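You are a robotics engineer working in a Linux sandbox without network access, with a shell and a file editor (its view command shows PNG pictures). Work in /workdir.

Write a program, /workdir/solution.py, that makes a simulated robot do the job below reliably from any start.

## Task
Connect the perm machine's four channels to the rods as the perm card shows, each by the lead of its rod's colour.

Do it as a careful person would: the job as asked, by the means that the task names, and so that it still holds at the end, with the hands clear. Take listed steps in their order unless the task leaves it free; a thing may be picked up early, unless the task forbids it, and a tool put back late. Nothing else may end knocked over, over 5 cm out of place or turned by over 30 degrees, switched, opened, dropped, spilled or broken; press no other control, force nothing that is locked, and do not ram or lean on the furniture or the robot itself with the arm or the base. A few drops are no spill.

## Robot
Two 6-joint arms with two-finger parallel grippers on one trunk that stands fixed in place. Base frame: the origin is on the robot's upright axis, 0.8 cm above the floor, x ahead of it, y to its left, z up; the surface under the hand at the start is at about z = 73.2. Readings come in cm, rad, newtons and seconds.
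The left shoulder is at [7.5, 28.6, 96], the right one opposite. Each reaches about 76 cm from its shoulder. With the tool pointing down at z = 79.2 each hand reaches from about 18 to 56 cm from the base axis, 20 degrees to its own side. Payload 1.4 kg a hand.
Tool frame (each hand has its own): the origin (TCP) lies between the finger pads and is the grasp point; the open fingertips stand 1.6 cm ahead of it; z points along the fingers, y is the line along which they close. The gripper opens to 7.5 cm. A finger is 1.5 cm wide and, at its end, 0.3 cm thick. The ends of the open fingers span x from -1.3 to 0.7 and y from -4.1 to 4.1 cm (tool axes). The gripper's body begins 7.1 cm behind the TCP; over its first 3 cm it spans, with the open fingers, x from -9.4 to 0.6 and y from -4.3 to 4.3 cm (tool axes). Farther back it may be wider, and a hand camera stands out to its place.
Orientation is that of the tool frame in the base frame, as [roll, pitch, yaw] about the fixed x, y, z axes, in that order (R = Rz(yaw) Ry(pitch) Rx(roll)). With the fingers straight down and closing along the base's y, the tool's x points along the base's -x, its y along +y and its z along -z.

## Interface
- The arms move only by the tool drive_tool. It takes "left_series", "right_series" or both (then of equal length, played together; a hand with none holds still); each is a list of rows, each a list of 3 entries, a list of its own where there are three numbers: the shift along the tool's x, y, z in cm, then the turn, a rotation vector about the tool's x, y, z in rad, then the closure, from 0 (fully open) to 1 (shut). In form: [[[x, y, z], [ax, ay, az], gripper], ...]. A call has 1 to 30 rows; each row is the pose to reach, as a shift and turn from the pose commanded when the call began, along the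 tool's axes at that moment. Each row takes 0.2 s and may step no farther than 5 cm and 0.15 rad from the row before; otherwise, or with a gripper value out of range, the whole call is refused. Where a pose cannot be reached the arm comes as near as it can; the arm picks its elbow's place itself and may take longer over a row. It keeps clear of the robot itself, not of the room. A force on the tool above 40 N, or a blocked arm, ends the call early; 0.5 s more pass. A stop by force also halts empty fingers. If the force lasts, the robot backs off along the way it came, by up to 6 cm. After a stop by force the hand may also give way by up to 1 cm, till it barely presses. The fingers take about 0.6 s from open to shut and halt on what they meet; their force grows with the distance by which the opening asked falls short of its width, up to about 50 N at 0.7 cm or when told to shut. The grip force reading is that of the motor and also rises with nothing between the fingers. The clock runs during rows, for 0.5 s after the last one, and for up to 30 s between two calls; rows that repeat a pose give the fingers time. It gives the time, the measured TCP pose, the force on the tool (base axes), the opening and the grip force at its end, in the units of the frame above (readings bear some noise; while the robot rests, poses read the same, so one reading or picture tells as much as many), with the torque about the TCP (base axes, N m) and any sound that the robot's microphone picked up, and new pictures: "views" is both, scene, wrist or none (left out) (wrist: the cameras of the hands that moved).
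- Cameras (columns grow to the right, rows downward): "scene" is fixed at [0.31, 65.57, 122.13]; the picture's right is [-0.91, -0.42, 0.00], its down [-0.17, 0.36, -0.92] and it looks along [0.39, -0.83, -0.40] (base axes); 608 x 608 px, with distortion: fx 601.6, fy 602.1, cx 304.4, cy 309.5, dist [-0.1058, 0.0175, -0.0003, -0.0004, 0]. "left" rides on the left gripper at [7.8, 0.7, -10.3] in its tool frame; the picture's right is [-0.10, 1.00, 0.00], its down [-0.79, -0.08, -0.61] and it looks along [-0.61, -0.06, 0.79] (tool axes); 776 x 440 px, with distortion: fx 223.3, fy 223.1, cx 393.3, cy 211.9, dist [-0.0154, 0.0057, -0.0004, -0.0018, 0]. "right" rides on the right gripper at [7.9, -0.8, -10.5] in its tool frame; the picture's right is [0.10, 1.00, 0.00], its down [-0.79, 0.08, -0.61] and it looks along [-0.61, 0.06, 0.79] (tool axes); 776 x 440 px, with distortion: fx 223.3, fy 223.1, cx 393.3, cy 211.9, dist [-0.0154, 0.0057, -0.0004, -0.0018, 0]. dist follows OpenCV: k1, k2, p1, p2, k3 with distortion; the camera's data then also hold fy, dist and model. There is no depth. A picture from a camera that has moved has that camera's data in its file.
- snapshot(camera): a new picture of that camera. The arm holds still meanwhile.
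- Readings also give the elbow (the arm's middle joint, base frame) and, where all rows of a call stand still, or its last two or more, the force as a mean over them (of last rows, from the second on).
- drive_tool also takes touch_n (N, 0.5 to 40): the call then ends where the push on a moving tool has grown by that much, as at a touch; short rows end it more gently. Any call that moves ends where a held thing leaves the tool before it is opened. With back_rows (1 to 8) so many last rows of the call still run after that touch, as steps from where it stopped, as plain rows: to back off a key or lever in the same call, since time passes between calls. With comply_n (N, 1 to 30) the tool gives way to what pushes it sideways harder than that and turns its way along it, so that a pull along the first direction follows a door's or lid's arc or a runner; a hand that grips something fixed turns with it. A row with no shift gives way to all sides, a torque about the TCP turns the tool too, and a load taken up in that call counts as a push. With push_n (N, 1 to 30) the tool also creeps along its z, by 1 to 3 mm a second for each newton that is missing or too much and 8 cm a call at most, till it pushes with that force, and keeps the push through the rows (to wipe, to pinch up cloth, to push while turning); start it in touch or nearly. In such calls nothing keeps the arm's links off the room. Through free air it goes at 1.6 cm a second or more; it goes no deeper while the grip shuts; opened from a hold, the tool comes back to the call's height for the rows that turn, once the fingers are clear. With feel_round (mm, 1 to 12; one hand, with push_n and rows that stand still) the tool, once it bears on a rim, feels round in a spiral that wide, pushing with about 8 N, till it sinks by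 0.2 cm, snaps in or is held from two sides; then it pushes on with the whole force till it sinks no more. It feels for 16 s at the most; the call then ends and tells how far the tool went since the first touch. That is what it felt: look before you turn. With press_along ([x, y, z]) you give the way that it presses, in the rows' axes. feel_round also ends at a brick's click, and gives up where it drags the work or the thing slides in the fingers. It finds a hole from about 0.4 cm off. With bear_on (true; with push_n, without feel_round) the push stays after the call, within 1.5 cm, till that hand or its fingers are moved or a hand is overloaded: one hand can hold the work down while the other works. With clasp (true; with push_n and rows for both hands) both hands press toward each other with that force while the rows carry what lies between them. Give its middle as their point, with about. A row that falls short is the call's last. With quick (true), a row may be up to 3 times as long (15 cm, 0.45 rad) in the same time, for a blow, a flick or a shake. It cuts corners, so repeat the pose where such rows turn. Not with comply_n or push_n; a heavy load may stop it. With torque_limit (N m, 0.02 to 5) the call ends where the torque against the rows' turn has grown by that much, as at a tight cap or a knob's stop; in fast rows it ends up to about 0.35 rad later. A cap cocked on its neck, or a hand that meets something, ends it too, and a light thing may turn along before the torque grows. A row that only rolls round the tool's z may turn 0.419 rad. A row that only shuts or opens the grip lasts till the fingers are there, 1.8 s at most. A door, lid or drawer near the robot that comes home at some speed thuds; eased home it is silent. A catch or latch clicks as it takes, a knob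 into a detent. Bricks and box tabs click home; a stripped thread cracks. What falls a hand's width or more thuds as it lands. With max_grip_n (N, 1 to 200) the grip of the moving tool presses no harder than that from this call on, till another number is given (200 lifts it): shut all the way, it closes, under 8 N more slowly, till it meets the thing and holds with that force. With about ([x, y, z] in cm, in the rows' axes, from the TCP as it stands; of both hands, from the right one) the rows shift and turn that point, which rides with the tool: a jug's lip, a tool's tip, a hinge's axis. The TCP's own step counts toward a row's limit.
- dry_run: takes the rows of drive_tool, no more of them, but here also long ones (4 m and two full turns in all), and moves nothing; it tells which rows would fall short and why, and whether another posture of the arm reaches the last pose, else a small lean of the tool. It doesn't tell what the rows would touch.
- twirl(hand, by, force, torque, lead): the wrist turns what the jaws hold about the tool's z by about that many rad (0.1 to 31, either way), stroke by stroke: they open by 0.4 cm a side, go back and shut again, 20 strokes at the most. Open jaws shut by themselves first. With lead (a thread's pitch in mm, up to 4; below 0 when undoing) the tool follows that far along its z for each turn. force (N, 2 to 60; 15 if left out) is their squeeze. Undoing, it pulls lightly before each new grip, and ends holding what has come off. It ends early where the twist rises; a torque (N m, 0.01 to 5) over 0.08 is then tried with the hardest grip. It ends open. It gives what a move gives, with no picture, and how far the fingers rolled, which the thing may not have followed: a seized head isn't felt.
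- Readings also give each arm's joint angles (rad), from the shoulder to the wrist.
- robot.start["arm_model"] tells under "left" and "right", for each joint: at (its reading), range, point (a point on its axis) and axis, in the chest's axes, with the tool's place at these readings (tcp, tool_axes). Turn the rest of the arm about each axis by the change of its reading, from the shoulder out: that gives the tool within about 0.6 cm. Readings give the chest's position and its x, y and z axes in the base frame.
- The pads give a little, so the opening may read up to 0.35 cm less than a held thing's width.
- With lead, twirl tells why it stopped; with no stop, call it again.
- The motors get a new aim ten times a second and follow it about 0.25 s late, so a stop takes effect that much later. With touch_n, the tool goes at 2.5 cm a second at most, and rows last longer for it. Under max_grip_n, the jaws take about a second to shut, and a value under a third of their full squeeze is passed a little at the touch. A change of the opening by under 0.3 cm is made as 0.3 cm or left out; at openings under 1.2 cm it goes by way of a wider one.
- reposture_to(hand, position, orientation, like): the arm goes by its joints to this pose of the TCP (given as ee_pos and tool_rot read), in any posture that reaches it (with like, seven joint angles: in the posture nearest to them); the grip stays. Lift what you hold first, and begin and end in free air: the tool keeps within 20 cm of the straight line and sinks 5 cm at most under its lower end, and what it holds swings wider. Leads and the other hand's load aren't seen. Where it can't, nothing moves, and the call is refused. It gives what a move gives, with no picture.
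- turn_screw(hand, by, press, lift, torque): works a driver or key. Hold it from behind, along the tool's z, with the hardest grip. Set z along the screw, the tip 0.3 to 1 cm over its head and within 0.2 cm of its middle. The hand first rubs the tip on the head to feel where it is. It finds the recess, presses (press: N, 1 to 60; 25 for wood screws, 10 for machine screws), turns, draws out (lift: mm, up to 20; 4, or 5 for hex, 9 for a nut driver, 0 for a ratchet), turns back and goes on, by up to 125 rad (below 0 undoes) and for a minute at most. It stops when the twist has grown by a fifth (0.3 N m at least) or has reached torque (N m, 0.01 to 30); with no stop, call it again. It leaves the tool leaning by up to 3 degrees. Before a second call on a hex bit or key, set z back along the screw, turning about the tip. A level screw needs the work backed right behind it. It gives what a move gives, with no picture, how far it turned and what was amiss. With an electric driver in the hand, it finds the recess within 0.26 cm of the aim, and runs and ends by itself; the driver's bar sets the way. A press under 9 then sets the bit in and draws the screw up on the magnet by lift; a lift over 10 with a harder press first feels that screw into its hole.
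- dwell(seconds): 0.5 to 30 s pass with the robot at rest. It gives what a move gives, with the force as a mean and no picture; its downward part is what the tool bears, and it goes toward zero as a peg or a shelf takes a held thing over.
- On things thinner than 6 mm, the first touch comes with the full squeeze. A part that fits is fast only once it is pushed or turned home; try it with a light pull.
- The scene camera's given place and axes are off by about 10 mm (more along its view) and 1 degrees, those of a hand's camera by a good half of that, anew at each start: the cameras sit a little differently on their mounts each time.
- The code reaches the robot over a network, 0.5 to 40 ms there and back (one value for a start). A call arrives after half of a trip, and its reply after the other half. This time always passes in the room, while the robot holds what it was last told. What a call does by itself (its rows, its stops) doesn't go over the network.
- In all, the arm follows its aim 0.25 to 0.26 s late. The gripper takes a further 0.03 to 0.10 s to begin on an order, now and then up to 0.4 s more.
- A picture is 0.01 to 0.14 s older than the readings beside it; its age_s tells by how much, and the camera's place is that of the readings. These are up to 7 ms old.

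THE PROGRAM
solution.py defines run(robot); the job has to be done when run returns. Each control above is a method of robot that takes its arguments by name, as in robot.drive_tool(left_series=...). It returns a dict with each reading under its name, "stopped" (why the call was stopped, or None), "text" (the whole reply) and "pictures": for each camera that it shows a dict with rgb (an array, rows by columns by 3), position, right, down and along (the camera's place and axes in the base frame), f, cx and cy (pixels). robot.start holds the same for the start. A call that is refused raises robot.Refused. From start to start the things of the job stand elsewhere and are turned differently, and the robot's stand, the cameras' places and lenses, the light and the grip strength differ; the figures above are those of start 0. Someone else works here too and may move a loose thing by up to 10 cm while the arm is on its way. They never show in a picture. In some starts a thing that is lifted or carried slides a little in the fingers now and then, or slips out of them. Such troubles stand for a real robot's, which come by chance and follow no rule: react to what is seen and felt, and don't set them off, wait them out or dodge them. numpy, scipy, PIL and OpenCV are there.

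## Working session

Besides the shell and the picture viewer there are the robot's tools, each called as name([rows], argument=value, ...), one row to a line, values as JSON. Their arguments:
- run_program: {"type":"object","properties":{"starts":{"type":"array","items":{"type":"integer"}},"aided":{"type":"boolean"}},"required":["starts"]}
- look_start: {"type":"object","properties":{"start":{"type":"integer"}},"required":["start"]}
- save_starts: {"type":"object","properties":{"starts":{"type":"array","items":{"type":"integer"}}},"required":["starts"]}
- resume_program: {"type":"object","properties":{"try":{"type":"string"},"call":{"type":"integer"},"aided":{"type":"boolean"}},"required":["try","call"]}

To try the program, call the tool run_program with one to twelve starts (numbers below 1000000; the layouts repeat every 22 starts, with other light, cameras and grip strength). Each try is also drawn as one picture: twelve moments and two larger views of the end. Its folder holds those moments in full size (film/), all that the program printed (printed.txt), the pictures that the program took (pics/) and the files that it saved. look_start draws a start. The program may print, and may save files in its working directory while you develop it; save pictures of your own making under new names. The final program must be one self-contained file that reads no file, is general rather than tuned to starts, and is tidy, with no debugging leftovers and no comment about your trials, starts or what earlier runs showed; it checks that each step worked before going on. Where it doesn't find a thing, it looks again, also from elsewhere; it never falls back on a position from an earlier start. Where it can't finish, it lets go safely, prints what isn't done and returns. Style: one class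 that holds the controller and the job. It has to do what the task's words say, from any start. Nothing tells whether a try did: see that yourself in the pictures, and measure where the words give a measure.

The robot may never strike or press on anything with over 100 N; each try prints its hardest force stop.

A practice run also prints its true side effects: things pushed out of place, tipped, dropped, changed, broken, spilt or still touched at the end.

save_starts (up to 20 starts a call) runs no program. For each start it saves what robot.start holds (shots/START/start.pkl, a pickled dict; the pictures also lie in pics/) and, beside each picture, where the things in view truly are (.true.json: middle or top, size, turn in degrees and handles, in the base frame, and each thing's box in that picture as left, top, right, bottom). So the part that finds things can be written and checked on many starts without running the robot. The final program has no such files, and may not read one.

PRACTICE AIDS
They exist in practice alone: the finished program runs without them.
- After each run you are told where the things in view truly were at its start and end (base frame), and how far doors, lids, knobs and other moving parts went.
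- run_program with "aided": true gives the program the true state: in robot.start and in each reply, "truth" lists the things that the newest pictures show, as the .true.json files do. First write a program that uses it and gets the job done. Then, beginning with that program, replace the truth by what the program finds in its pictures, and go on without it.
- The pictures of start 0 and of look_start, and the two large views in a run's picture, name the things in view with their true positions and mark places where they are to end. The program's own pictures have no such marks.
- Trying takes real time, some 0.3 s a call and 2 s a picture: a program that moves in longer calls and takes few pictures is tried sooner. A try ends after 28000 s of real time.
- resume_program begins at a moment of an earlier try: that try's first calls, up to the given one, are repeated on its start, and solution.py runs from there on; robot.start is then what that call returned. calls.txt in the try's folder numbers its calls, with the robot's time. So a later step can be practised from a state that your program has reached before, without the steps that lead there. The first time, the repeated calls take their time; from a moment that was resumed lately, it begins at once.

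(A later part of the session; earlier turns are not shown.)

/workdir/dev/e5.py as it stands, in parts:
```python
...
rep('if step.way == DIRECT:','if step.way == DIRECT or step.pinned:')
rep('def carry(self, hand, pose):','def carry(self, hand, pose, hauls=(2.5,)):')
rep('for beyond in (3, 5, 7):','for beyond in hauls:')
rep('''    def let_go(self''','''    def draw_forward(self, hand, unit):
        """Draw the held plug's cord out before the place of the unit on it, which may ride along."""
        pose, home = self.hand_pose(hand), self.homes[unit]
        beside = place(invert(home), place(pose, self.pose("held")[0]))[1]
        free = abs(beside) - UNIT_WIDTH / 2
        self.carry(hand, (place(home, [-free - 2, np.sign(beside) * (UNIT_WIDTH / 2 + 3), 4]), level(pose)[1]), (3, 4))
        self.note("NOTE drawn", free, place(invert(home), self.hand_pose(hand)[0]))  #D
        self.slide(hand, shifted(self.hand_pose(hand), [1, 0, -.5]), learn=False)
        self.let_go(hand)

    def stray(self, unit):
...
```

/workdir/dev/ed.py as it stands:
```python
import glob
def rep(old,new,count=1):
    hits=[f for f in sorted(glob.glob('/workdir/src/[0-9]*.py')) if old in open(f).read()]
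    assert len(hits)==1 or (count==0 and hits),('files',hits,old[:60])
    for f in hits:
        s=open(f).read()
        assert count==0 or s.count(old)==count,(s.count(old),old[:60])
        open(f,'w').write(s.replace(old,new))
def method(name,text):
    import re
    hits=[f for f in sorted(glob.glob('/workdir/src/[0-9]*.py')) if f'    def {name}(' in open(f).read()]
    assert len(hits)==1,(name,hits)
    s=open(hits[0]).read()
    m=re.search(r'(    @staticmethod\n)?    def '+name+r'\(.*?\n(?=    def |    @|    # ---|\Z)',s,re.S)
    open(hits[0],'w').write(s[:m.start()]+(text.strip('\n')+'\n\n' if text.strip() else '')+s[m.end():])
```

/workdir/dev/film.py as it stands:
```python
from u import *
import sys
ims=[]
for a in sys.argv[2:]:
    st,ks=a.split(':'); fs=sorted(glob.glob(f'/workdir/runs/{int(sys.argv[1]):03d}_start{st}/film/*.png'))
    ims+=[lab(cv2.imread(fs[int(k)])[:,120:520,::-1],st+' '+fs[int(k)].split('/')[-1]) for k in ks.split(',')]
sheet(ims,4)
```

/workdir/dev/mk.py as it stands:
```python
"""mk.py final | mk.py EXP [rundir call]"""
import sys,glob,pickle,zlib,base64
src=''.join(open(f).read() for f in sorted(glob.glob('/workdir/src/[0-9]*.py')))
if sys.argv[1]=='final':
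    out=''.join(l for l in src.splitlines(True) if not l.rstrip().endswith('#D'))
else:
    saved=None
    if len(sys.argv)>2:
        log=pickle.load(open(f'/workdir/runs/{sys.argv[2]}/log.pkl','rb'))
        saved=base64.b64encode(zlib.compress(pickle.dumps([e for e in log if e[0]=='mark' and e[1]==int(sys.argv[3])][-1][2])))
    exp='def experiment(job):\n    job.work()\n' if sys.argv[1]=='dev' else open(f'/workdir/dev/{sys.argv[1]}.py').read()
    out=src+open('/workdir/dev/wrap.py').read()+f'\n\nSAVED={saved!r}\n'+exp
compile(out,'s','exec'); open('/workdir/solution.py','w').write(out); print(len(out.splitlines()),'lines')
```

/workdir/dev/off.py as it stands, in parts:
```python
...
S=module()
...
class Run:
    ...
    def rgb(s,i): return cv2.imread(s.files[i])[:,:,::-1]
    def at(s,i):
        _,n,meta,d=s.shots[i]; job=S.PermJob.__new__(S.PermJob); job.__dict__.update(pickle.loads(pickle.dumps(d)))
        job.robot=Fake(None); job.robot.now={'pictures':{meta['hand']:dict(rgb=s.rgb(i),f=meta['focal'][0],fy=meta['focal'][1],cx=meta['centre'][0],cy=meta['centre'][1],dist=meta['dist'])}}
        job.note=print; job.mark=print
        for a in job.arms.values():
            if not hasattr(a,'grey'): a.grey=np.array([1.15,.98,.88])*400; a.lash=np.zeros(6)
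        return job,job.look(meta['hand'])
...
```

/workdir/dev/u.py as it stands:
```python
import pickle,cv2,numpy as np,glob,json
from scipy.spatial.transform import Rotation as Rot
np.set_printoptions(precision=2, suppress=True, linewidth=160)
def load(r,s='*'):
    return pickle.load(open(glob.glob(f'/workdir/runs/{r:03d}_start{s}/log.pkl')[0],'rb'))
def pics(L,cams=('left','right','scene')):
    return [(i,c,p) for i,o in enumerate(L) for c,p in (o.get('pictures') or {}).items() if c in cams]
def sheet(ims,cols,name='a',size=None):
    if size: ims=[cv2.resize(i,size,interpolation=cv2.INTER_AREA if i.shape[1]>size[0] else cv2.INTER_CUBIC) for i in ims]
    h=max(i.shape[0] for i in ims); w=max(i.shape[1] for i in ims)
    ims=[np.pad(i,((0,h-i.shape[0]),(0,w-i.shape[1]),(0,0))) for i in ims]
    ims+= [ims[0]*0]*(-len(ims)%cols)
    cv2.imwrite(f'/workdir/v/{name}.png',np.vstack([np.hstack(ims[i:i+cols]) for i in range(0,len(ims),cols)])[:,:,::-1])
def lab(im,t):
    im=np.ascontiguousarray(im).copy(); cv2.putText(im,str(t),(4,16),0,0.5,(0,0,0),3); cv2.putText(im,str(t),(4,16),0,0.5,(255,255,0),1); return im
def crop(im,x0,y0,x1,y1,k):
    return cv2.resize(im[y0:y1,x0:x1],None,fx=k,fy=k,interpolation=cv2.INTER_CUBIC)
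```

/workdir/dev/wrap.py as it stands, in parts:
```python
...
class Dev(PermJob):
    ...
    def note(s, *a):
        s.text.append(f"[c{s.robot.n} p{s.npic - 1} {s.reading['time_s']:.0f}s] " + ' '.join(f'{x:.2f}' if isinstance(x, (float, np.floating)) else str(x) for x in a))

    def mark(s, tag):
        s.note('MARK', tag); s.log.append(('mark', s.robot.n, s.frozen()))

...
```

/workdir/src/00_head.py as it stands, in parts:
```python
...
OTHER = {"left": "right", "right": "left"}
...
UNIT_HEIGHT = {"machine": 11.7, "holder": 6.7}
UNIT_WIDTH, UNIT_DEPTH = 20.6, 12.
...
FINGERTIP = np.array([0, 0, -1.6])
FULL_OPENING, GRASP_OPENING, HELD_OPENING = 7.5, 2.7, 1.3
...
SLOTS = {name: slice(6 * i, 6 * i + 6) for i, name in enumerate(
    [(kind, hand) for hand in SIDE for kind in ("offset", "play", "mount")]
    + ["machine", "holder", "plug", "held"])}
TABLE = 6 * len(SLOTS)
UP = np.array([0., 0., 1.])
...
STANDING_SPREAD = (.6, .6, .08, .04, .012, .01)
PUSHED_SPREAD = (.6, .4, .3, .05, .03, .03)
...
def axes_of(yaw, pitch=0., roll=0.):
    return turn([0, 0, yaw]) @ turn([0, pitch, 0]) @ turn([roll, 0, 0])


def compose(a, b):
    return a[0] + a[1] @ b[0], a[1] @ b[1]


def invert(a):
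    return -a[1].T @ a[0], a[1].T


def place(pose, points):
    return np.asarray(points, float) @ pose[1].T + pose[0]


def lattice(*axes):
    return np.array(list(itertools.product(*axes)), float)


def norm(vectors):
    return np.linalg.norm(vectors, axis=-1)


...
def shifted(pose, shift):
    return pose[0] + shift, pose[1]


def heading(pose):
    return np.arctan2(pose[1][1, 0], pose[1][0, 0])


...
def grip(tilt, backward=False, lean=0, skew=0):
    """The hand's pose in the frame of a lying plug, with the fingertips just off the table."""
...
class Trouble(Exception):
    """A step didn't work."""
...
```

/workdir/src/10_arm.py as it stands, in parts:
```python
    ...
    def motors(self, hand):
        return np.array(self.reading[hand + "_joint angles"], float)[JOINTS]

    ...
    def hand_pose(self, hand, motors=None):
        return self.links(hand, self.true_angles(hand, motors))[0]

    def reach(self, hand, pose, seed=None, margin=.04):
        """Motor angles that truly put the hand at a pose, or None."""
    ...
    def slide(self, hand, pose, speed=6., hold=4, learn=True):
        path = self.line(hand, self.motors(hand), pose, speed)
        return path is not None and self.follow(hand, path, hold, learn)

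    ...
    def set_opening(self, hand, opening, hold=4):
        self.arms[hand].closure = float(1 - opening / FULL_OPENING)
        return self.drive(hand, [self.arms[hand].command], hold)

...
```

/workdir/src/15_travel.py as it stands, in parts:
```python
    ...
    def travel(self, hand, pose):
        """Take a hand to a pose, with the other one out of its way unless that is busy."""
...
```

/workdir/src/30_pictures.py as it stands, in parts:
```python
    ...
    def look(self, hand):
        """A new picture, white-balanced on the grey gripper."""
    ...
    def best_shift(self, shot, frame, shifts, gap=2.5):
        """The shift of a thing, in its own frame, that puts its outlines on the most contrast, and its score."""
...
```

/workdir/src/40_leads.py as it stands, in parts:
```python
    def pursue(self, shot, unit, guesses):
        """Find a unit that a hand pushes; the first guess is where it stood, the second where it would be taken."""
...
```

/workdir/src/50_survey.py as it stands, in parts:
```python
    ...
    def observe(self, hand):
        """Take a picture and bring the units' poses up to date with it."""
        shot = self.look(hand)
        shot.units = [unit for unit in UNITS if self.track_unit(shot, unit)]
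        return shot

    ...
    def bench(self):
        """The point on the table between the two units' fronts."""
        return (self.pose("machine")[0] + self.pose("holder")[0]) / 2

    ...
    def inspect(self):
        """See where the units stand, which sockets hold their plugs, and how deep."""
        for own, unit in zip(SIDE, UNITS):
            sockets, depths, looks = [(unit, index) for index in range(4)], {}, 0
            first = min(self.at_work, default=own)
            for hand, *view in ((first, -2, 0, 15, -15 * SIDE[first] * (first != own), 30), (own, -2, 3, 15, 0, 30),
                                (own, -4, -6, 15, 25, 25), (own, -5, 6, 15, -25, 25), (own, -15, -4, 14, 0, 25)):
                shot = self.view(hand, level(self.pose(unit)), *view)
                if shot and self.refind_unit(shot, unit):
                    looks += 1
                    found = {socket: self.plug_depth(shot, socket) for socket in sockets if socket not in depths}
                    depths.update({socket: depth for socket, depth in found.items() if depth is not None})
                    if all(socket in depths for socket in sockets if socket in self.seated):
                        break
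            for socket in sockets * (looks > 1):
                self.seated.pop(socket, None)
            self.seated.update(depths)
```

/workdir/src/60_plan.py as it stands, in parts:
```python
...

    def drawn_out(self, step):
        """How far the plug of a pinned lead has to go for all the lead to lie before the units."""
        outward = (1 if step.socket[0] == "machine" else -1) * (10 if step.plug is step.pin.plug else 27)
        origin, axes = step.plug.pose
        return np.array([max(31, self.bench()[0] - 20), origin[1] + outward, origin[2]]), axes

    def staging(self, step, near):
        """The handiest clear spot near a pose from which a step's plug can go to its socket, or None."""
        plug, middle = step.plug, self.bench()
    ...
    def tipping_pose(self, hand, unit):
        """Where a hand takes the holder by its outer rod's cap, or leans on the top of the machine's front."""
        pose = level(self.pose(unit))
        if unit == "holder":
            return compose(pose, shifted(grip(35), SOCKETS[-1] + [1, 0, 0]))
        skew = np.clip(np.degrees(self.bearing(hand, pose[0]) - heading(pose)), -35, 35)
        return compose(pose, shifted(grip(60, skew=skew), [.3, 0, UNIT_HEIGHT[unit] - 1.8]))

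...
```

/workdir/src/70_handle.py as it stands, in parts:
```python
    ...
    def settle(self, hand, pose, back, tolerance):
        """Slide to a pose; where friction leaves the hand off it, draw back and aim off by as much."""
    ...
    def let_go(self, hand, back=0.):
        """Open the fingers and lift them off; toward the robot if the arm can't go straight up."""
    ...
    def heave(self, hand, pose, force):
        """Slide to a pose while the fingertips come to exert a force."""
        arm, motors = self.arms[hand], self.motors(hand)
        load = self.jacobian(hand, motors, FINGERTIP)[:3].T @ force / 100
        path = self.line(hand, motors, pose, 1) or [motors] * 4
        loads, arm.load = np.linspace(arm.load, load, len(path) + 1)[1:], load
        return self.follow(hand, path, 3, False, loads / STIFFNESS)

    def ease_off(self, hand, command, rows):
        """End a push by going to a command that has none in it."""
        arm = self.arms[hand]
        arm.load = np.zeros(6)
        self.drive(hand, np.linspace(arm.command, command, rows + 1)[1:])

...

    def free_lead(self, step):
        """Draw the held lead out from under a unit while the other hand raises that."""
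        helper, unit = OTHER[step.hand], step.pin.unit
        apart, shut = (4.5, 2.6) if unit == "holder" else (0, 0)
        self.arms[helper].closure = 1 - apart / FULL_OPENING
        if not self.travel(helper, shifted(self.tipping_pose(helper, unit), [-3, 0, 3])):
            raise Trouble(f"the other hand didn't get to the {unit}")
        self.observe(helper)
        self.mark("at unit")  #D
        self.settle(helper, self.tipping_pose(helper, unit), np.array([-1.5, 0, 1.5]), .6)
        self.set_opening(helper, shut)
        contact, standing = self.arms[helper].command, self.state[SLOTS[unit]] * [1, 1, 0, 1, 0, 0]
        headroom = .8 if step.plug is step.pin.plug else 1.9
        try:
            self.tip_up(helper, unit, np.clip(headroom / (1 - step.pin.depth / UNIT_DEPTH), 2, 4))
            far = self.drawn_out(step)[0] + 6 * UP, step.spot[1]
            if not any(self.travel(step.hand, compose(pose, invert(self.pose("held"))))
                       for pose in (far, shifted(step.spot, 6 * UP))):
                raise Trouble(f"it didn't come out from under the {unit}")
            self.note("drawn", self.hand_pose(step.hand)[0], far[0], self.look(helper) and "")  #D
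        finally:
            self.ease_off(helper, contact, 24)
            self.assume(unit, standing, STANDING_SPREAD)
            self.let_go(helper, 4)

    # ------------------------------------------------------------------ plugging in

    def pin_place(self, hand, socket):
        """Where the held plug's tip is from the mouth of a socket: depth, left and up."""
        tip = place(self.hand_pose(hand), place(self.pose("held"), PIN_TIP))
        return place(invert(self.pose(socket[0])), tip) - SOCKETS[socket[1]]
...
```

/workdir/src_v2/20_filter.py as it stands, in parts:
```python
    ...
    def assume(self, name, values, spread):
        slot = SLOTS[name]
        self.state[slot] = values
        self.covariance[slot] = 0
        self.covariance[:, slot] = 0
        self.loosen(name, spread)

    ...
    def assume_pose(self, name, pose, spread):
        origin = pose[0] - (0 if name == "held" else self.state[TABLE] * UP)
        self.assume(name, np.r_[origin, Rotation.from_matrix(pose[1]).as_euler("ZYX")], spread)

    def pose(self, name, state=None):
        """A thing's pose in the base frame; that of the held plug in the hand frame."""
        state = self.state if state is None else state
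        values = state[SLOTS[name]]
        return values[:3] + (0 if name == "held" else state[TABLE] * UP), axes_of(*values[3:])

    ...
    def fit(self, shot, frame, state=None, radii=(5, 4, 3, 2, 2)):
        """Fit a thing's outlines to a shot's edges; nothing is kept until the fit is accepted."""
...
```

resume_program(try="016_start21", call=60)

```text
start 21: the program ran to its end; ended at 173 s after 25 calls; force stops 0; side effects: perm green lead a is still touched; picture: runs/020_start21/film.png
truly, at the start (base frame, cm): red lead middle [45.5, 16.1, 75.2]; red plug middle [47.9, 39.2, 75.6], turned 174.0 degrees; red plug middle [42.5, -7.0, 75.6], turned 171.0 degrees; blue lead middle [45.6, 2.9, 75.2]; blue plug middle [45.4, 25.5, 75.6], turned -164.0 degrees; blue plug middle [43.1, -20.2, 75.6], turned 177.0 degrees; yellow lead middle [49.2, 5.6, 75.2]; yellow plug middle [50.1, 28.9, 75.6], turned 177.0 degrees; yellow plug middle [48.1, -17.7, 75.6], turned 177.0 degrees; green lead middle [61.5, 11.2, 75.2]; green plug middle [69.0, 33.2, 75.7], turned 161.0 degrees; green plug middle [53.8, -10.8, 75.6], turned 162.0 degrees
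truly, at the end (base frame, cm): red lead middle [45.5, 16.1, 75.2]; red plug middle [47.9, 39.2, 75.6], turned 174.0 degrees; blue lead middle [45.6, 2.9, 75.2]; blue plug middle [45.4, 25.5, 75.6], turned -164.0 degrees; blue plug middle [43.1, -20.2, 75.6], turned 177.0 degrees; yellow lead middle [49.2, 5.6, 75.2]; yellow plug middle [50.1, 28.9, 75.6], turned 177.0 degrees; yellow plug middle [48.1, -17.7, 75.6], turned 177.0 degrees; green lead middle [61.3, 11.9, 75.4]; green plug middle [69.6, 31.7, 78.6], turned 130.0 degrees; green plug middle [54.2, -10.2, 75.6], turned 162.0 degrees; perm machine middle [65.4, 16.5, 80.9], turned -97.0 degrees; perm rod holder middle [65.3, -7.5, 78.3], turned -96.0 degrees; perm card middle [90.8, -6.1, 88.2], turned -97.0 degrees
Traceback (most recent call last):
  File "solution.py", line 1703, in run
    experiment(job)
    ~~~~~~~~~~^^^^^
  File "solution.py", line 1715, in experiment
    job.free_lead(step)
    ~~~~~~~~~~~~~^^^^^^
  File "solution.py", line 1403, in free_lead
    self.tip_up(helper, unit, np.clip(headroom / (1 - step.pin.depth / UNIT_DEPTH), 2, 4))
    ~~~~~~~~~~~^^^^^^^^^^^^^^^^^^^^^^^^^^^^^^^^^^^^^^^^^^^^^^^^^^^^^^^^^^^^^^^^^^^^^^^^^^^
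  File "solution.py", line 1387, in tip_up
    raise Trouble(f"the {unit} can't be raised off it")
<run_path>.Trouble: the machine can't be raised off it
```

```bash
cd /workdir; grep -v 'pursue \[1.\]' runs/020_*/notes.txt | cut -c1-200; cd dev; python film.py 20 21:3,5,7,9
```

```text
[c60 p-1 138s] MARK start
[c60 p-1 138s] spot [52.68 37.03 74.76] 1.05
[c62 p0 140s] MARK at unit
[c63 p0 143s] settle [-0.17  0.54 -0.08]
[c66 p1 147s] heave 4.00 [0.03 0.19 0.15] [59.07 15.03  0.06 -0.18  0.04 -0.01] [-14.0, -9.0, 0.6] 0.84
[c68 p2 149s] heave 5.44 [-0.    0.28  0.  ] [59.04 15.07  0.01 -0.18  0.04 -0.01] [-16.8, -9.1, 0.8] 0.83
[c70 p3 151s] heave 6.94 [0.02 0.26 0.16] [59.08 15.07  0.08 -0.18  0.04 -0.01] [-13.0, -3.2, 0.6] 0.82
[c72 p4 153s] heave 8.36 [ 0.02  0.04 -0.26] [59.06 14.94  0.02 -0.18  0.05 -0.01] [-11.3, -0.5, 2.3] 0.83
[c74 p5 155s] heave 9.86 [-0.    0.15  0.14] [59.07 15.13  0.15 -0.17  0.05 -0.01] [-18.1, -3.0, 0.4] 0.79
[c76 p6 157s] heave 11.05 [0.01 0.25 0.31] [59.08 15.2   0.22 -0.17  0.06 -0.01] [-22.7, -7.5, 0.4] 0.79
[c78 p7 159s] heave 12.43 [0.03 0.13 0.37] [59.11 15.2   0.23 -0.17  0.06 -0.01] [-23.0, -7.9, 0.5] 0.77
[c80 p8 161s] pursue [0.13 0.35 0.25 1.  ]
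[c80 p8 161s] heave 13.93 [ 0.06 -0.31  0.46] [59.14 15.37  1.6  -0.17  0.19 -0.02] [-18.7, -4.7, 1.0] 0.74
[c82 p9 164s] pursue [0.14 0.17 0.13 0.2  0.19 0.14 0.14]
[c82 p9 164s] heave 12.06 [ 0. -0.  0.] [58.99 14.64  5.1  -0.17  0.45 -0.02] [-4.8, 5.3, 2.4] 0.72
[c85 p9 173s] Traceback (most recent call last):
  File "solution.py", line 1703, in run
    experiment(job)
    ~~~~~~~~~~^^^^^
  File "solution.py", line 1715, in experiment
    job.free_lead(step)
    ~~~~~~~~~~~~~^^^^^^
  File "solution.py", line 1403, in free_lead
    self.tip_up(helper, unit, np.clip(headroom / (1 - step.pin.depth / UNIT_DEPTH), 2, 4))
    ~~~~~~~~~~~^^^^^^^^^^^^^^^^^^^^^^^^^^^^^^^^^^^^^^^^^^^^^^^^^^^^^^^^^^^^^^^^^^^^^^^^^^^
  File "solution.py", line 1387, in tip_up
    raise Trouble(f"the {unit} can't be raised off it")
<run_path>.Trouble: the machine can't be raised off it
```

```bash
cd /workdir/dev; cat > t23.py <<'E'
from off import *
r=Run(20,21)
sheet([lab(cv2.resize(r.rgb(i)[::-1,::-1][40:,188:688],None,fx=1,fy=1),i) for i in range(7,10)],3,'a')
np.set_printoptions(precision=3,suppress=True,linewidth=200)
for e in r.moves:
    if 77<=e[1]<=86:
        x=e[2]; q=np.array(x['right_joint angles'])[S.JOINTS]; print(e[1],x['right_ee_pos'],x['right_force'],x['right_moment'],q,(e[3]['right'][0]-q)*S.STIFFNESS)
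for rr,i in ((r,9),(Run(19,21),6)):
    job,shot=rr.at(i); stood=job.pose('machine'); tips=S.place(job.hand_pose('right'),S.FINGERTIP); out=[]
    for a in np.arange(.2,.55,.05):
        for z in (9,9.6,10.2,10.8):
          for y in (-.8,0,.8):
            ax=S.axes_of(S.heading(stood),a); job.assume_pose('machine',(tips-ax@[0,y,z],ax),S.PUSHED_SPREAD); f=job.fit(shot,'machine',radii=S.WIDE_SEARCH)
            if f.match>.8: out.append((a,y,z,f.match,f.state[S.SLOTS['machine']],S.place(S.invert(job.pose('machine',f.state)),tips)))
    print(len(out),out[:1])
E
python t23.py
```

```text
77 [58.25, 17.56, 88.8] [-23.0, -7.9, 0.5] [-0.01, -0.04, 0.05] [0.787 1.166 0.773 0.089 1.808 0.113] [-8.084  2.428 -4.366 -0.924  1.457 -0.211]
79 [59.67, 16.99, 90.28] [-18.7, -4.7, 1.0] [-0.06, 0.17, 0.21] [0.768 1.168 0.742 0.08  1.81  0.112] [-7.463  2.374 -2.506 -0.96   1.626 -0.269]
81 [61.53, 16.14, 92.44] [-4.8, 5.3, 2.4] [0.08, 0.03, 0.12] [0.75  1.166 0.719 0.031 1.848 0.108] [-5.349  0.754  0.895 -0.211  1.113 -0.293]
83 [59.72, 17.5, 90.35] [4.1, 3.2, 3.4] [-0.02, 0.0, -0.05] [ 0.777  1.15   0.829 -0.056  1.831  0.103] [ 0.691  0.475  2.386  0.745 -0.253  0.011]
84 [59.67, 17.62, 90.37] [6.4, 5.9, 3.2] [-0.01, 0.04, -0.09] [ 0.777  1.15   0.827 -0.058  1.824  0.105] [ 0.691  0.475  2.546  0.765 -0.183 -0.009]
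85 [55.84, 16.14, 93.57] [7.7, 7.1, -0.2] [-0.09, 0.06, 0.07] [ 0.808  0.915  1.138 -0.115  1.857  0.115] [ 0.635 -2.942  1.273 -0.16   0.087  0.121]
0 []
5 [(np.float64(0.2), -0.8, 10.8, np.float64(0.9848156182212582), array([59.844, 15.262,  2.765, -0.168,  0.302, -0.016]), array([-0.449, -0.936, 10.668]))]
```

View /workdir/v/a.png

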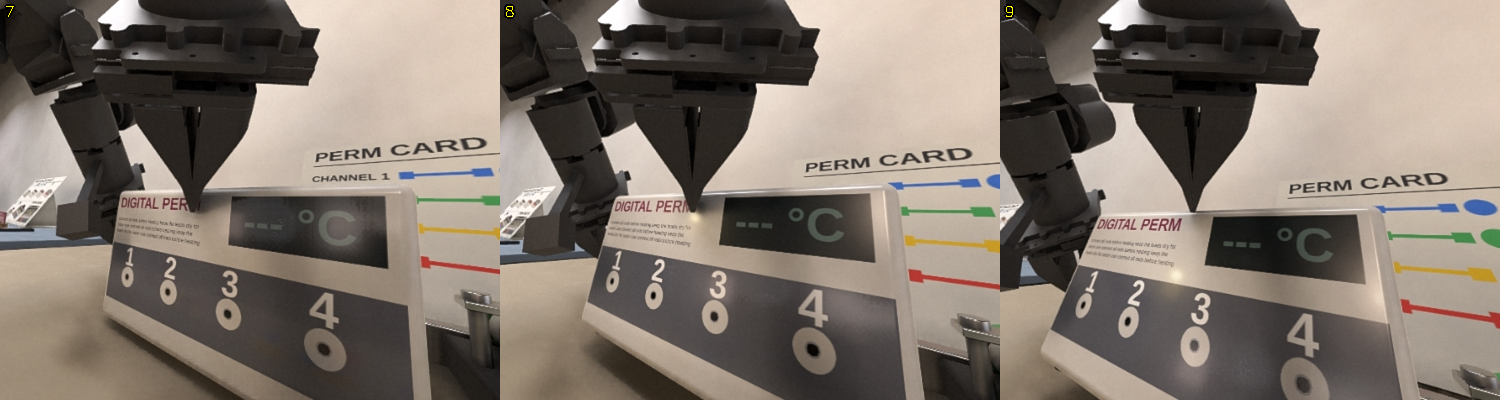

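```bash
cd /workdir/dev; cat > e2.py <<'E'
from ed import *
method('tip_up','''
    def find_tipped(self, hand, unit, touched):
        """Find a unit that may be tipped, with the fingertips near a point of it; how far they have crept up."""
        shot, tips, yaw = self.look(hand), place(self.hand_pose(hand), FINGERTIP), heading(self.pose(unit))
        guesses, slips = [], np.arange(-2.4, 2.5, .2)
        for axes in (axes_of(yaw, pitch) for pitch in np.arange(0, .41, .05)):
            self.assume_pose(unit, (tips - axes @ touched, axes), PUSHED_SPREAD)
            shift, score = self.best_shift(shot, unit, lattice([0], slips, slips))
            guesses.append((score, shifted(self.pose(unit), axes @ shift)))
        guesses.sort(key=lambda guess: -guess[0])
        if not self.pursue(shot, unit, [pose for _, pose in guesses[:3]]):
            raise Trouble(f"the {unit} got away from the fingers")
        return (place(invert(self.pose(unit)), tips) - touched)[2]

    def tip_up(self, hand, unit, lift):
        """Raise the front of a unit that the hand touches by tipping it on its back edge."""
        touch = compose(invert(self.pose(unit)), self.hand_pose(hand))
        force, risen = 4., 0.
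        for _ in range(24):
            slope = np.interp(risen, (.3, 1.8), (.04, -.33)) if unit == "machine" else 1.4
            way = axes_of(heading(self.pose(unit)), -slope)[:, 0]
            if force > 24 or not self.heave(hand, shifted(compose(self.pose(unit), touch), .4 * way), force * way):
                break
            crept = self.find_tipped(hand, unit, place(touch, FINGERTIP))
            before, risen = risen, self.pose(unit)[0][2] - self.state[TABLE]
            self.note("heave", force, crept, self.state[SLOTS[unit]], self.reading[hand + "_force"], self.motors(hand)[2])  #D
            if risen > lift:
                return
            if crept > 1.8:
                break
            force += np.interp(risen - before, (.05, .4, 3), (1.5, 0, -5))
        raise Trouble(f"the {unit} can't be raised off it")
''')
method('free_lead','''
    def free_lead(self, step):
        """Draw the held lead out from under a unit while the other hand raises that."""
        hand, helper, pin = step.hand, OTHER[step.hand], step.pin
        apart, shut = (4.5, 2.6) if pin.unit == "holder" else (0, 0)
        self.arms[helper].closure = 1 - apart / FULL_OPENING
        if not self.travel(helper, shifted(self.tipping_pose(helper, pin.unit), [-3, 0, 3])):
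            raise Trouble(f"the other hand didn't get to the {pin.unit}")
        self.observe(helper)
        self.mark("at unit")  #D
        self.settle(helper, self.tipping_pose(helper, pin.unit), np.array([-1.5, 0, 1.5]), .6)
        self.set_opening(helper, shut)
        lowered = self.reach(helper, shifted(self.hand_pose(helper), [-1, 0, -1]), self.motors(helper), -.1)
        standing = self.state[SLOTS[pin.unit]] * [1, 1, 0, 1, 0, 0]
        try:
            if step.plug is pin.plug:
                self.tip_up(helper, pin.unit, 1.5)
                self.slide(hand, shifted(self.hand_pose(hand), [-pin.depth - 6, 0, -.5]), 4, 0)
            else:
                self.tip_up(helper, pin.unit, min(1.9 / (1 - pin.depth / UNIT_DEPTH), 3))
            far = self.drawn_out(step)[0] + 6 * UP, step.spot[1]
            if not any(self.travel(hand, compose(pose, invert(self.pose("held"))))
                       for pose in (far, shifted(step.spot, 6 * UP))):
                raise Trouble(f"it didn't come out from under the {pin.unit}")
            self.note("drawn", self.hand_pose(step.hand)[0], far[0], self.look(helper) and "")  #D
        finally:
            self.ease_off(helper, lowered, 24)
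            self.assume(pin.unit, standing, STANDING_SPREAD)
            self.let_go(helper, 4)
''')
rep("[.3, 0, UNIT_HEIGHT[unit] - 1.8]","[.3, 0, UNIT_HEIGHT[unit] - 2.1]")
E
python e2.py; python mk.py x5 016_start21 60
```

```text
1729 lines
```

resume_program(try="016_start21", call=60)

```text
start 21: the program ran to its end; ended at 173 s after 25 calls; force stops 0; side effects: perm green lead a is still touched; picture: runs/021_start21/film.png
truly, at the start (base frame, cm): red lead middle [45.5, 16.1, 75.2]; red plug middle [47.9, 39.2, 75.6], turned 174.0 degrees; red plug middle [42.5, -7.0, 75.6], turned 171.0 degrees; blue lead middle [45.6, 2.9, 75.2]; blue plug middle [45.4, 25.5, 75.6], turned -164.0 degrees; blue plug middle [43.1, -20.2, 75.6], turned 177.0 degrees; yellow lead middle [49.2, 5.6, 75.2]; yellow plug middle [50.1, 28.9, 75.6], turned 177.0 degrees; yellow plug middle [48.1, -17.7, 75.6], turned 177.0 degrees; green lead middle [61.5, 11.2, 75.2]; green plug middle [69.0, 33.2, 75.7], turned 161.0 degrees; green plug middle [53.8, -10.8, 75.6], turned 162.0 degrees
truly, at the end (base frame, cm): red lead middle [45.5, 16.1, 75.2]; red plug middle [47.9, 39.2, 75.6], turned 174.0 degrees; blue lead middle [45.6, 2.9, 75.2]; blue plug middle [45.4, 25.5, 75.6], turned -164.0 degrees; blue plug middle [43.1, -20.2, 75.6], turned 177.0 degrees; yellow lead middle [49.2, 5.6, 75.2]; yellow plug middle [50.1, 28.9, 75.6], turned 177.0 degrees; yellow plug middle [48.1, -17.7, 75.6], turned 177.0 degrees; green lead middle [61.5, 11.6, 75.4]; green plug middle [69.6, 31.6, 78.5], turned 130.0 degrees; green plug middle [54.1, -10.4, 75.6], turned 161.0 degrees; perm machine middle [65.0, 16.4, 80.9], turned -98.0 degrees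; perm rod holder middle [65.3, -7.5, 78.3], turned -96.0 degrees; perm card middle [90.8, -6.1, 88.2], turned -97.0 degrees
k (most recent call last):
  File "solution.py", line 1715, in run
    experiment(job)
    ~~~~~~~~~~^^^^^
  File "solution.py", line 1727, in experiment
    job.free_lead(step)
    ~~~~~~~~~~~~~^^^^^^
  File "solution.py", line 1412, in free_lead
    self.tip_up(helper, pin.unit, 1.5)
    ~~~~~~~~~~~^^^^^^^^^^^^^^^^^^^^^^^
  File "solution.py", line 1387, in tip_up
    crept = self.find_tipped(hand, unit, place(touch, FINGERTIP))
  File "solution.py", line 1375, in find_tipped
    raise Trouble(f"the {unit} got away from the fingers")
<run_path>.Trouble: the machine got away from the fingers
```

```bash
cd /workdir; grep -v 'pursue \[1.\]' runs/021_*/notes.txt | cut -c1-200; cd dev; python film.py 21 21:3,4,5,6,7,8,9,11
```

```text
[c60 p-1 138s] MARK start
[c60 p-1 138s] spot [52.68 37.03 74.76] 1.05
[c62 p0 140s] MARK at unit
[c63 p0 143s] settle [-0.17  0.48 -0.01]
[c66 p1 147s] heave 4.00 0.16 [59.1  14.99  0.03 -0.18  0.04 -0.01] [-12.9, -8.0, 0.7] 0.85
[c68 p2 149s] heave 5.50 0.11 [59.07 15.02  0.03 -0.18  0.04 -0.01] [-12.0, -5.5, 1.2] 0.83
[c70 p3 151s] heave 7.00 -0.07 [59.1  14.99  0.02 -0.18  0.04 -0.01] [-5.4, 3.6, 2.3] 0.84
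[c72 p4 153s] heave 8.50 -0.01 [59.16 14.97  0.14 -0.18  0.05 -0.01] [-20.2, -7.5, 1.1] 0.83
[c74 p5 155s] heave 9.68 0.25 [59.   15.16  0.04 -0.17  0.05 -0.01] [-18.5, -5.0, 1.9] 0.79
[c76 p6 157s] heave 11.18 0.10 [59.14 15.04  0.11 -0.17  0.05 -0.01] [-11.1, 4.4, 3.8] 0.80
[c78 p7 160s] heave 12.60 0.43 [59.04 15.19  0.14 -0.17  0.05 -0.01] [-21.2, -5.2, 0.5] 0.78
[c80 p8 162s] heave 14.10 0.06 [59.05 15.28  0.59 -0.17  0.09 -0.01] [-20.6, -2.5, 2.1] 0.77
[c82 p9 164s] pursue [0.14 0.15 0.16]
[c85 p9 174s] Traceback (most recent call last):
  File "solution.py", line 1715, in run
    experiment(job)
    ~~~~~~~~~~^^^^^
  File "solution.py", line 1727, in experiment
    job.free_lead(step)
    ~~~~~~~~~~~~~^^^^^^
  File "solution.py", line 1412, in free_lead
    self.tip_up(helper, pin.unit, 1.5)
    ~~~~~~~~~~~^^^^^^^^^^^^^^^^^^^^^^^
  File "solution.py", line 1387, in tip_up
    crept = self.find_tipped(hand, unit, place(touch, FINGERTIP))
  File "solution.py", line 1375, in find_tipped
    raise Trouble(f"the {unit} got away from the fingers")
<run_path>.Trouble: the machine got away from the fingers
```

```bash
cd /workdir/dev; cat > t23.py <<'E'
from off import *
r=Run(21,21)
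sheet([lab(cv2.resize(r.rgb(i)[::-1,::-1][40:,188:688],None,fx=1,fy=1),i) for i in range(7,10)],3,'a')
np.set_printoptions(precision=3,suppress=True,linewidth=200)
for e in r.moves:
    if 77<=e[1]<=86:
        x=e[2]; q=np.array(x['right_joint angles'])[S.JOINTS]; print(e[1],x['right_ee_pos'],x['right_force'],x['right_moment'],q,(e[3]['right'][0]-q)*S.STIFFNESS,x.get('heard'))
E
python t23.py
```

```text
77 [58.25, 17.65, 88.6] [-21.2, -5.2, 0.5] [-0.08, -0.09, 0.02] [0.789 1.168 0.782 0.075 1.81  0.112] [-8.418  1.816 -3.205 -1.194  1.52  -0.239] None
79 [58.67, 17.56, 88.66] [-20.6, -2.5, 2.1] [-0.05, 0.2, 0.26] [0.785 1.176 0.771 0.066 1.813 0.101] [-8.795  1.249 -2.322 -1.408  1.946 -0.419] None
81 [66.4, 9.75, 92.12] [-9.8, -8.9, -0.5] [0.08, -0.06, 0.0] [0.66  1.215 0.641 0.065 1.944 0.103] [ 0.258  2.142 -1.863  0.182  0.067 -0.012] None
83 [58.34, 18.11, 90.31] [7.8, 6.5, 2.5] [-0.08, -0.01, -0.07] [ 0.799  1.105  0.93  -0.127  1.845  0.115] [ 0.755  0.21   3.534  0.631 -0.214  0.068] None
84 [58.32, 18.15, 90.31] [6.0, 4.9, 2.5] [-0.1, -0.04, -0.04] [ 0.799  1.105  0.934 -0.134  1.841  0.117] [ 0.755  0.21   3.214  0.701 -0.174  0.048] None
85 [54.47, 16.77, 93.48] [7.6, 7.5, 0.0] [-0.13, 0.06, 0.09] [ 0.833  0.888  1.203 -0.166  1.873  0.133] [ 0.663 -3.113  1.839 -0.213  0.129  0.074] None
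```

View /workdir/v/a.png

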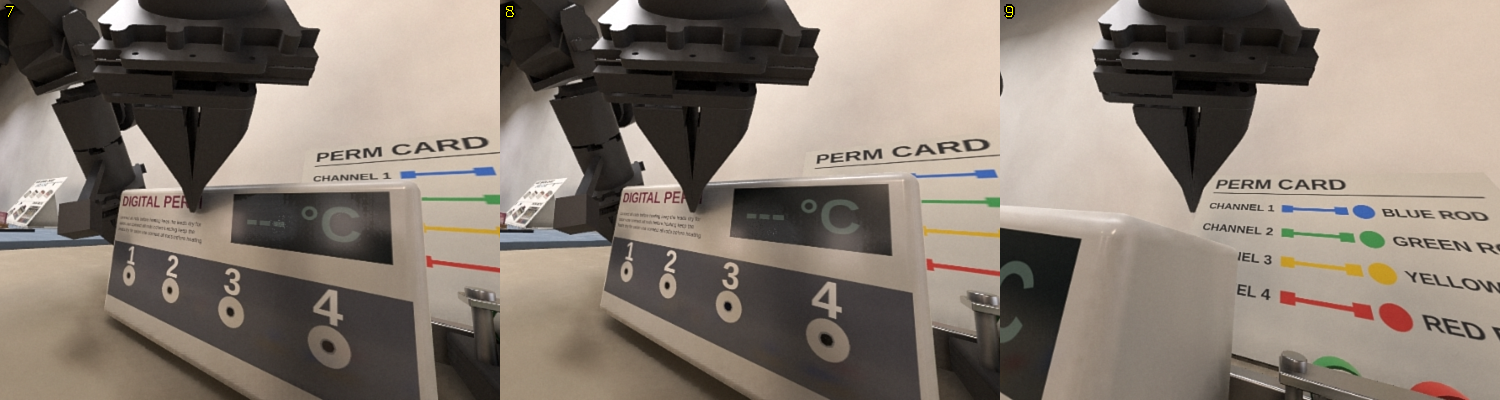

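```bash
cd /workdir/dev; cat > e2.py <<'E'
from ed import *
rep("self.tip_up(helper, pin.unit, 1.5)","self.tip_up(helper, pin.unit, .5)")
rep("[-pin.depth - 6, 0, -.5]","[-pin.depth - 6, 0, -1]")
rep("shifted(grip(60, skew=skew), [.3, 0, UNIT_HEIGHT[unit] - 2.1])","shifted(grip(70, skew=skew), [.3, 0, UNIT_HEIGHT[unit] - 2.1])")
rep('''        force, risen = 4., 0.
        for _ in range(24):
            slope = np.interp(risen, (.3, 1.8), (.04, -.33)) if unit == "machine" else 1.4
            way = axes_of(heading(self.pose(unit)), -slope)[:, 0]
''','''        way = axes_of(heading(self.pose(unit)), -.05 if unit == "machine" else -1.4)[:, 0]
        force, risen = 4., 0.
        for _ in range(24):
''')
rep("(.05, .4, 3), (1.5, 0, -5))","(.05, .4, 3), (1.2, 0, -5))")
E
python e2.py; python mk.py x5 016_start21 60
```

```text
1728 lines
```

resume_program(try="016_start21", call=60)

```text
start 21: the program ran to its end; ended at 213 s after 40 calls; force stops 0; side effects: none; picture: runs/022_start21/film.png
truly, at the start (base frame, cm): red lead middle [45.5, 16.1, 75.2]; red plug middle [47.9, 39.2, 75.6], turned 174.0 degrees; red plug middle [42.5, -7.0, 75.6], turned 171.0 degrees; blue lead middle [45.6, 2.9, 75.2]; blue plug middle [45.4, 25.5, 75.6], turned -164.0 degrees; blue plug middle [43.1, -20.2, 75.6], turned 177.0 degrees; yellow lead middle [49.2, 5.6, 75.2]; yellow plug middle [50.1, 28.9, 75.6], turned 177.0 degrees; yellow plug middle [48.1, -17.7, 75.6], turned 177.0 degrees; green lead middle [61.5, 11.2, 75.2]; green plug middle [69.0, 33.2, 75.7], turned 161.0 degrees; green plug middle [53.8, -10.8, 75.6], turned 162.0 degrees
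truly, at the end (base frame, cm): red lead middle [45.5, 16.1, 75.2]; red plug middle [47.9, 39.2, 75.6], turned 174.0 degrees; red plug middle [42.5, -7.0, 75.6], turned 171.0 degrees; blue lead middle [45.6, 2.9, 75.2]; blue plug middle [45.4, 25.5, 75.6], turned -164.0 degrees; blue plug middle [43.1, -20.2, 75.6], turned 177.0 degrees; yellow lead middle [49.2, 5.6, 75.2]; yellow plug middle [50.1, 28.9, 75.6], turned 177.0 degrees; yellow plug middle [48.1, -17.7, 75.6], turned 177.0 degrees; green lead middle [45.9, 19.7, 75.6]; green plug middle [52.5, 39.6, 75.8], turned 135.0 degrees; green plug middle [52.5, -0.8, 75.6], turned -149.0 degrees; perm machine middle [65.0, 16.5, 80.8], turned -98.0 degrees; perm rod holder middle [65.3, -7.5, 78.3], turned -96.0 degrees; perm card middle [90.8, -6.1, 88.2], turned -97.0 degrees
```

```bash
cd /workdir; grep -v 'pursue \[1.\]' runs/022_*/notes.txt | cut -c1-200; cd dev; python film.py 22 21:3,4,5,6,7,8,9,11
```

```text
[c60 p-1 138s] MARK start
[c60 p-1 138s] spot [52.68 37.03 74.76] 1.05
[c62 p0 141s] MARK at unit
[c63 p0 144s] settle [-0.01  0.59  0.35]
[c66 p1 148s] heave 4.00 0.09 [58.97 15.02  0.06 -0.18  0.05 -0.01] [-12.7, -7.5, 1.8] 1.13
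[c68 p2 150s] heave 5.17 0.09 [58.96 14.97  0.03 -0.18  0.05 -0.01] [-13.2, -7.1, 1.7] 1.12
[c70 p3 152s] heave 6.37 -0.11 [59.07 14.91  0.13 -0.18  0.05 -0.01] [-12.9, -5.0, 2.0] 1.12
[c72 p4 154s] heave 7.41 -0.02 [59.07 14.86  0.28 -0.18  0.05 -0.01] [-14.6, -3.3, -0.5] 1.12
[c74 p5 156s] heave 8.28 0.07 [59.04 14.81  0.08 -0.18  0.06 -0.01] [-18.4, -6.8, 2.3] 1.11
[c76 p6 158s] heave 9.48 0.04 [59.05 14.79  0.14 -0.18  0.06 -0.01] [-14.5, 0.5, 3.0] 1.11
[c78 p7 160s] heave 10.65 0.18 [59.08 14.67  0.1  -0.18  0.06 -0.01] [-19.9, -6.7, 1.0] 1.10
[c80 p8 163s] heave 11.85 0.29 [59.04 14.68  0.1  -0.18  0.07 -0.01] [-21.4, -6.8, 2.8] 1.10
[c82 p9 165s] heave 13.05 0.43 [59.07 14.74  0.9  -0.18  0.14 -0.01] [-19.1, -3.9, 3.2] 1.09
[c85 p10 173s] drawn [38.74 40.85 82.66] [38.69 40.62 80.45] 
[c100 p13 213s] scan 3 r(41.6,-8.3,-102) b(45.9,23.8,98) y(50.6,26.9,85) g(51.7,-2.4,-61) b(41.7,-21.7,-94) y(46.7,-19.3,-91) r(48.8,37.4,82) g(53.8,38.1,43) ['machine', 'holder']
```

```bash
cd /workdir/dev; cat > e2.py <<'E'
from ed import *
method('drawn_out','''
    def drawn_out(self, step):
        """How far the plug of a pinned lead has to go for all the lead to lie before the units."""
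        before, outward = (15, 8) if step.plug is step.pin.plug else (20, 27)
        origin, axes = step.plug.pose
        y = origin[1] + outward * (1 if step.socket[0] == "machine" else -1)
        return np.array([max(31, self.bench()[0] - before), y, origin[2]]), axes
''')
method('carry','''
    def carry(self, hand, pose):
        """Take the held plug somewhere; if its cord holds it back, haul in slack by going beyond."""
        arrived = self.travel(hand, pose)
        short = np.clip(pose[0] - self.hand_pose(hand)[0], [-9, -9, 0], [0, 9, 9])
        if arrived and norm(short[:2]) > 1.2:
            self.note("NOTE haul", short, self.reading[hand + "_force"])  #D
            self.slide(hand, shifted(pose, 2.5 * short / norm(short)), learn=False)
            arrived = self.slide(hand, pose, learn=False)
        if not arrived:
            raise Trouble("the plug didn't get to its place")
''')
rep('''            for socket in sockets * (looks > 1):
''','''            if not looks:
                raise Trouble(f"the {unit} can't be found again")
            for socket in sockets * (looks > 1):
''')
E
python e2.py; python mk.py dev; cat steps.py
```

```text
1725 lines
import sys,glob,re
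for d in sorted(glob.glob(f'/workdir/runs/{int(sys.argv[1]):03d}_start{sys.argv[2] if len(sys.argv)>2 else "*"}')):
    o=d.split('/')[-1]+':'
    for l in open(d+'/notes.txt'):
        h=re.match(r'\[(c\d+) (p-?\d+)',l); h=h and h.group(1)+h.group(2)
        if '] STEP' in l:
            m=re.search(r"\('(\w)\w+', '(\w)\w+', \((.*?)\)\) \('(\w)\w+', (\d)",l)
            if m: o+=f" {m[1]}{m[2].upper()}{m[4]}{m[5]}"+('' if m[3].startswith('45') else '~'+m[3].replace(', False, ','f').replace(', True, ','b'))
            else: o+=' '+l.strip()[:90]
        elif 'TROUBLE' in l: o+=f" [{h} {l.split('TROUBLE ')[1].strip()}]"
        elif 'SOUND' in l: s=l.split("'")[3]; o+='✓' if s=='snap' else f'<{s} {h}>'
        elif 'STOP' in l: o+=f"<{'blk' if 'blocked' in l else 'force' if 'limit' in l else 'reach' if 'None' in l else 'LEFT TOOL' if 'left the tool' in l else l.split('STOP')[1][:90]} {h}>"
        elif 'HELD again' in l: o+=f'(h {h})'
        elif 'NOTE raised' in l: o+='' if o.endswith('^') else '^'
        elif 'NOTE haul' in l: o+='H'
        elif 'NO STEP' in l or 'Error' in l or 'Trouble' in l or 'NOTE' in l: o+=' !!'+l.strip()[:120]
    print(o[:1300])
```

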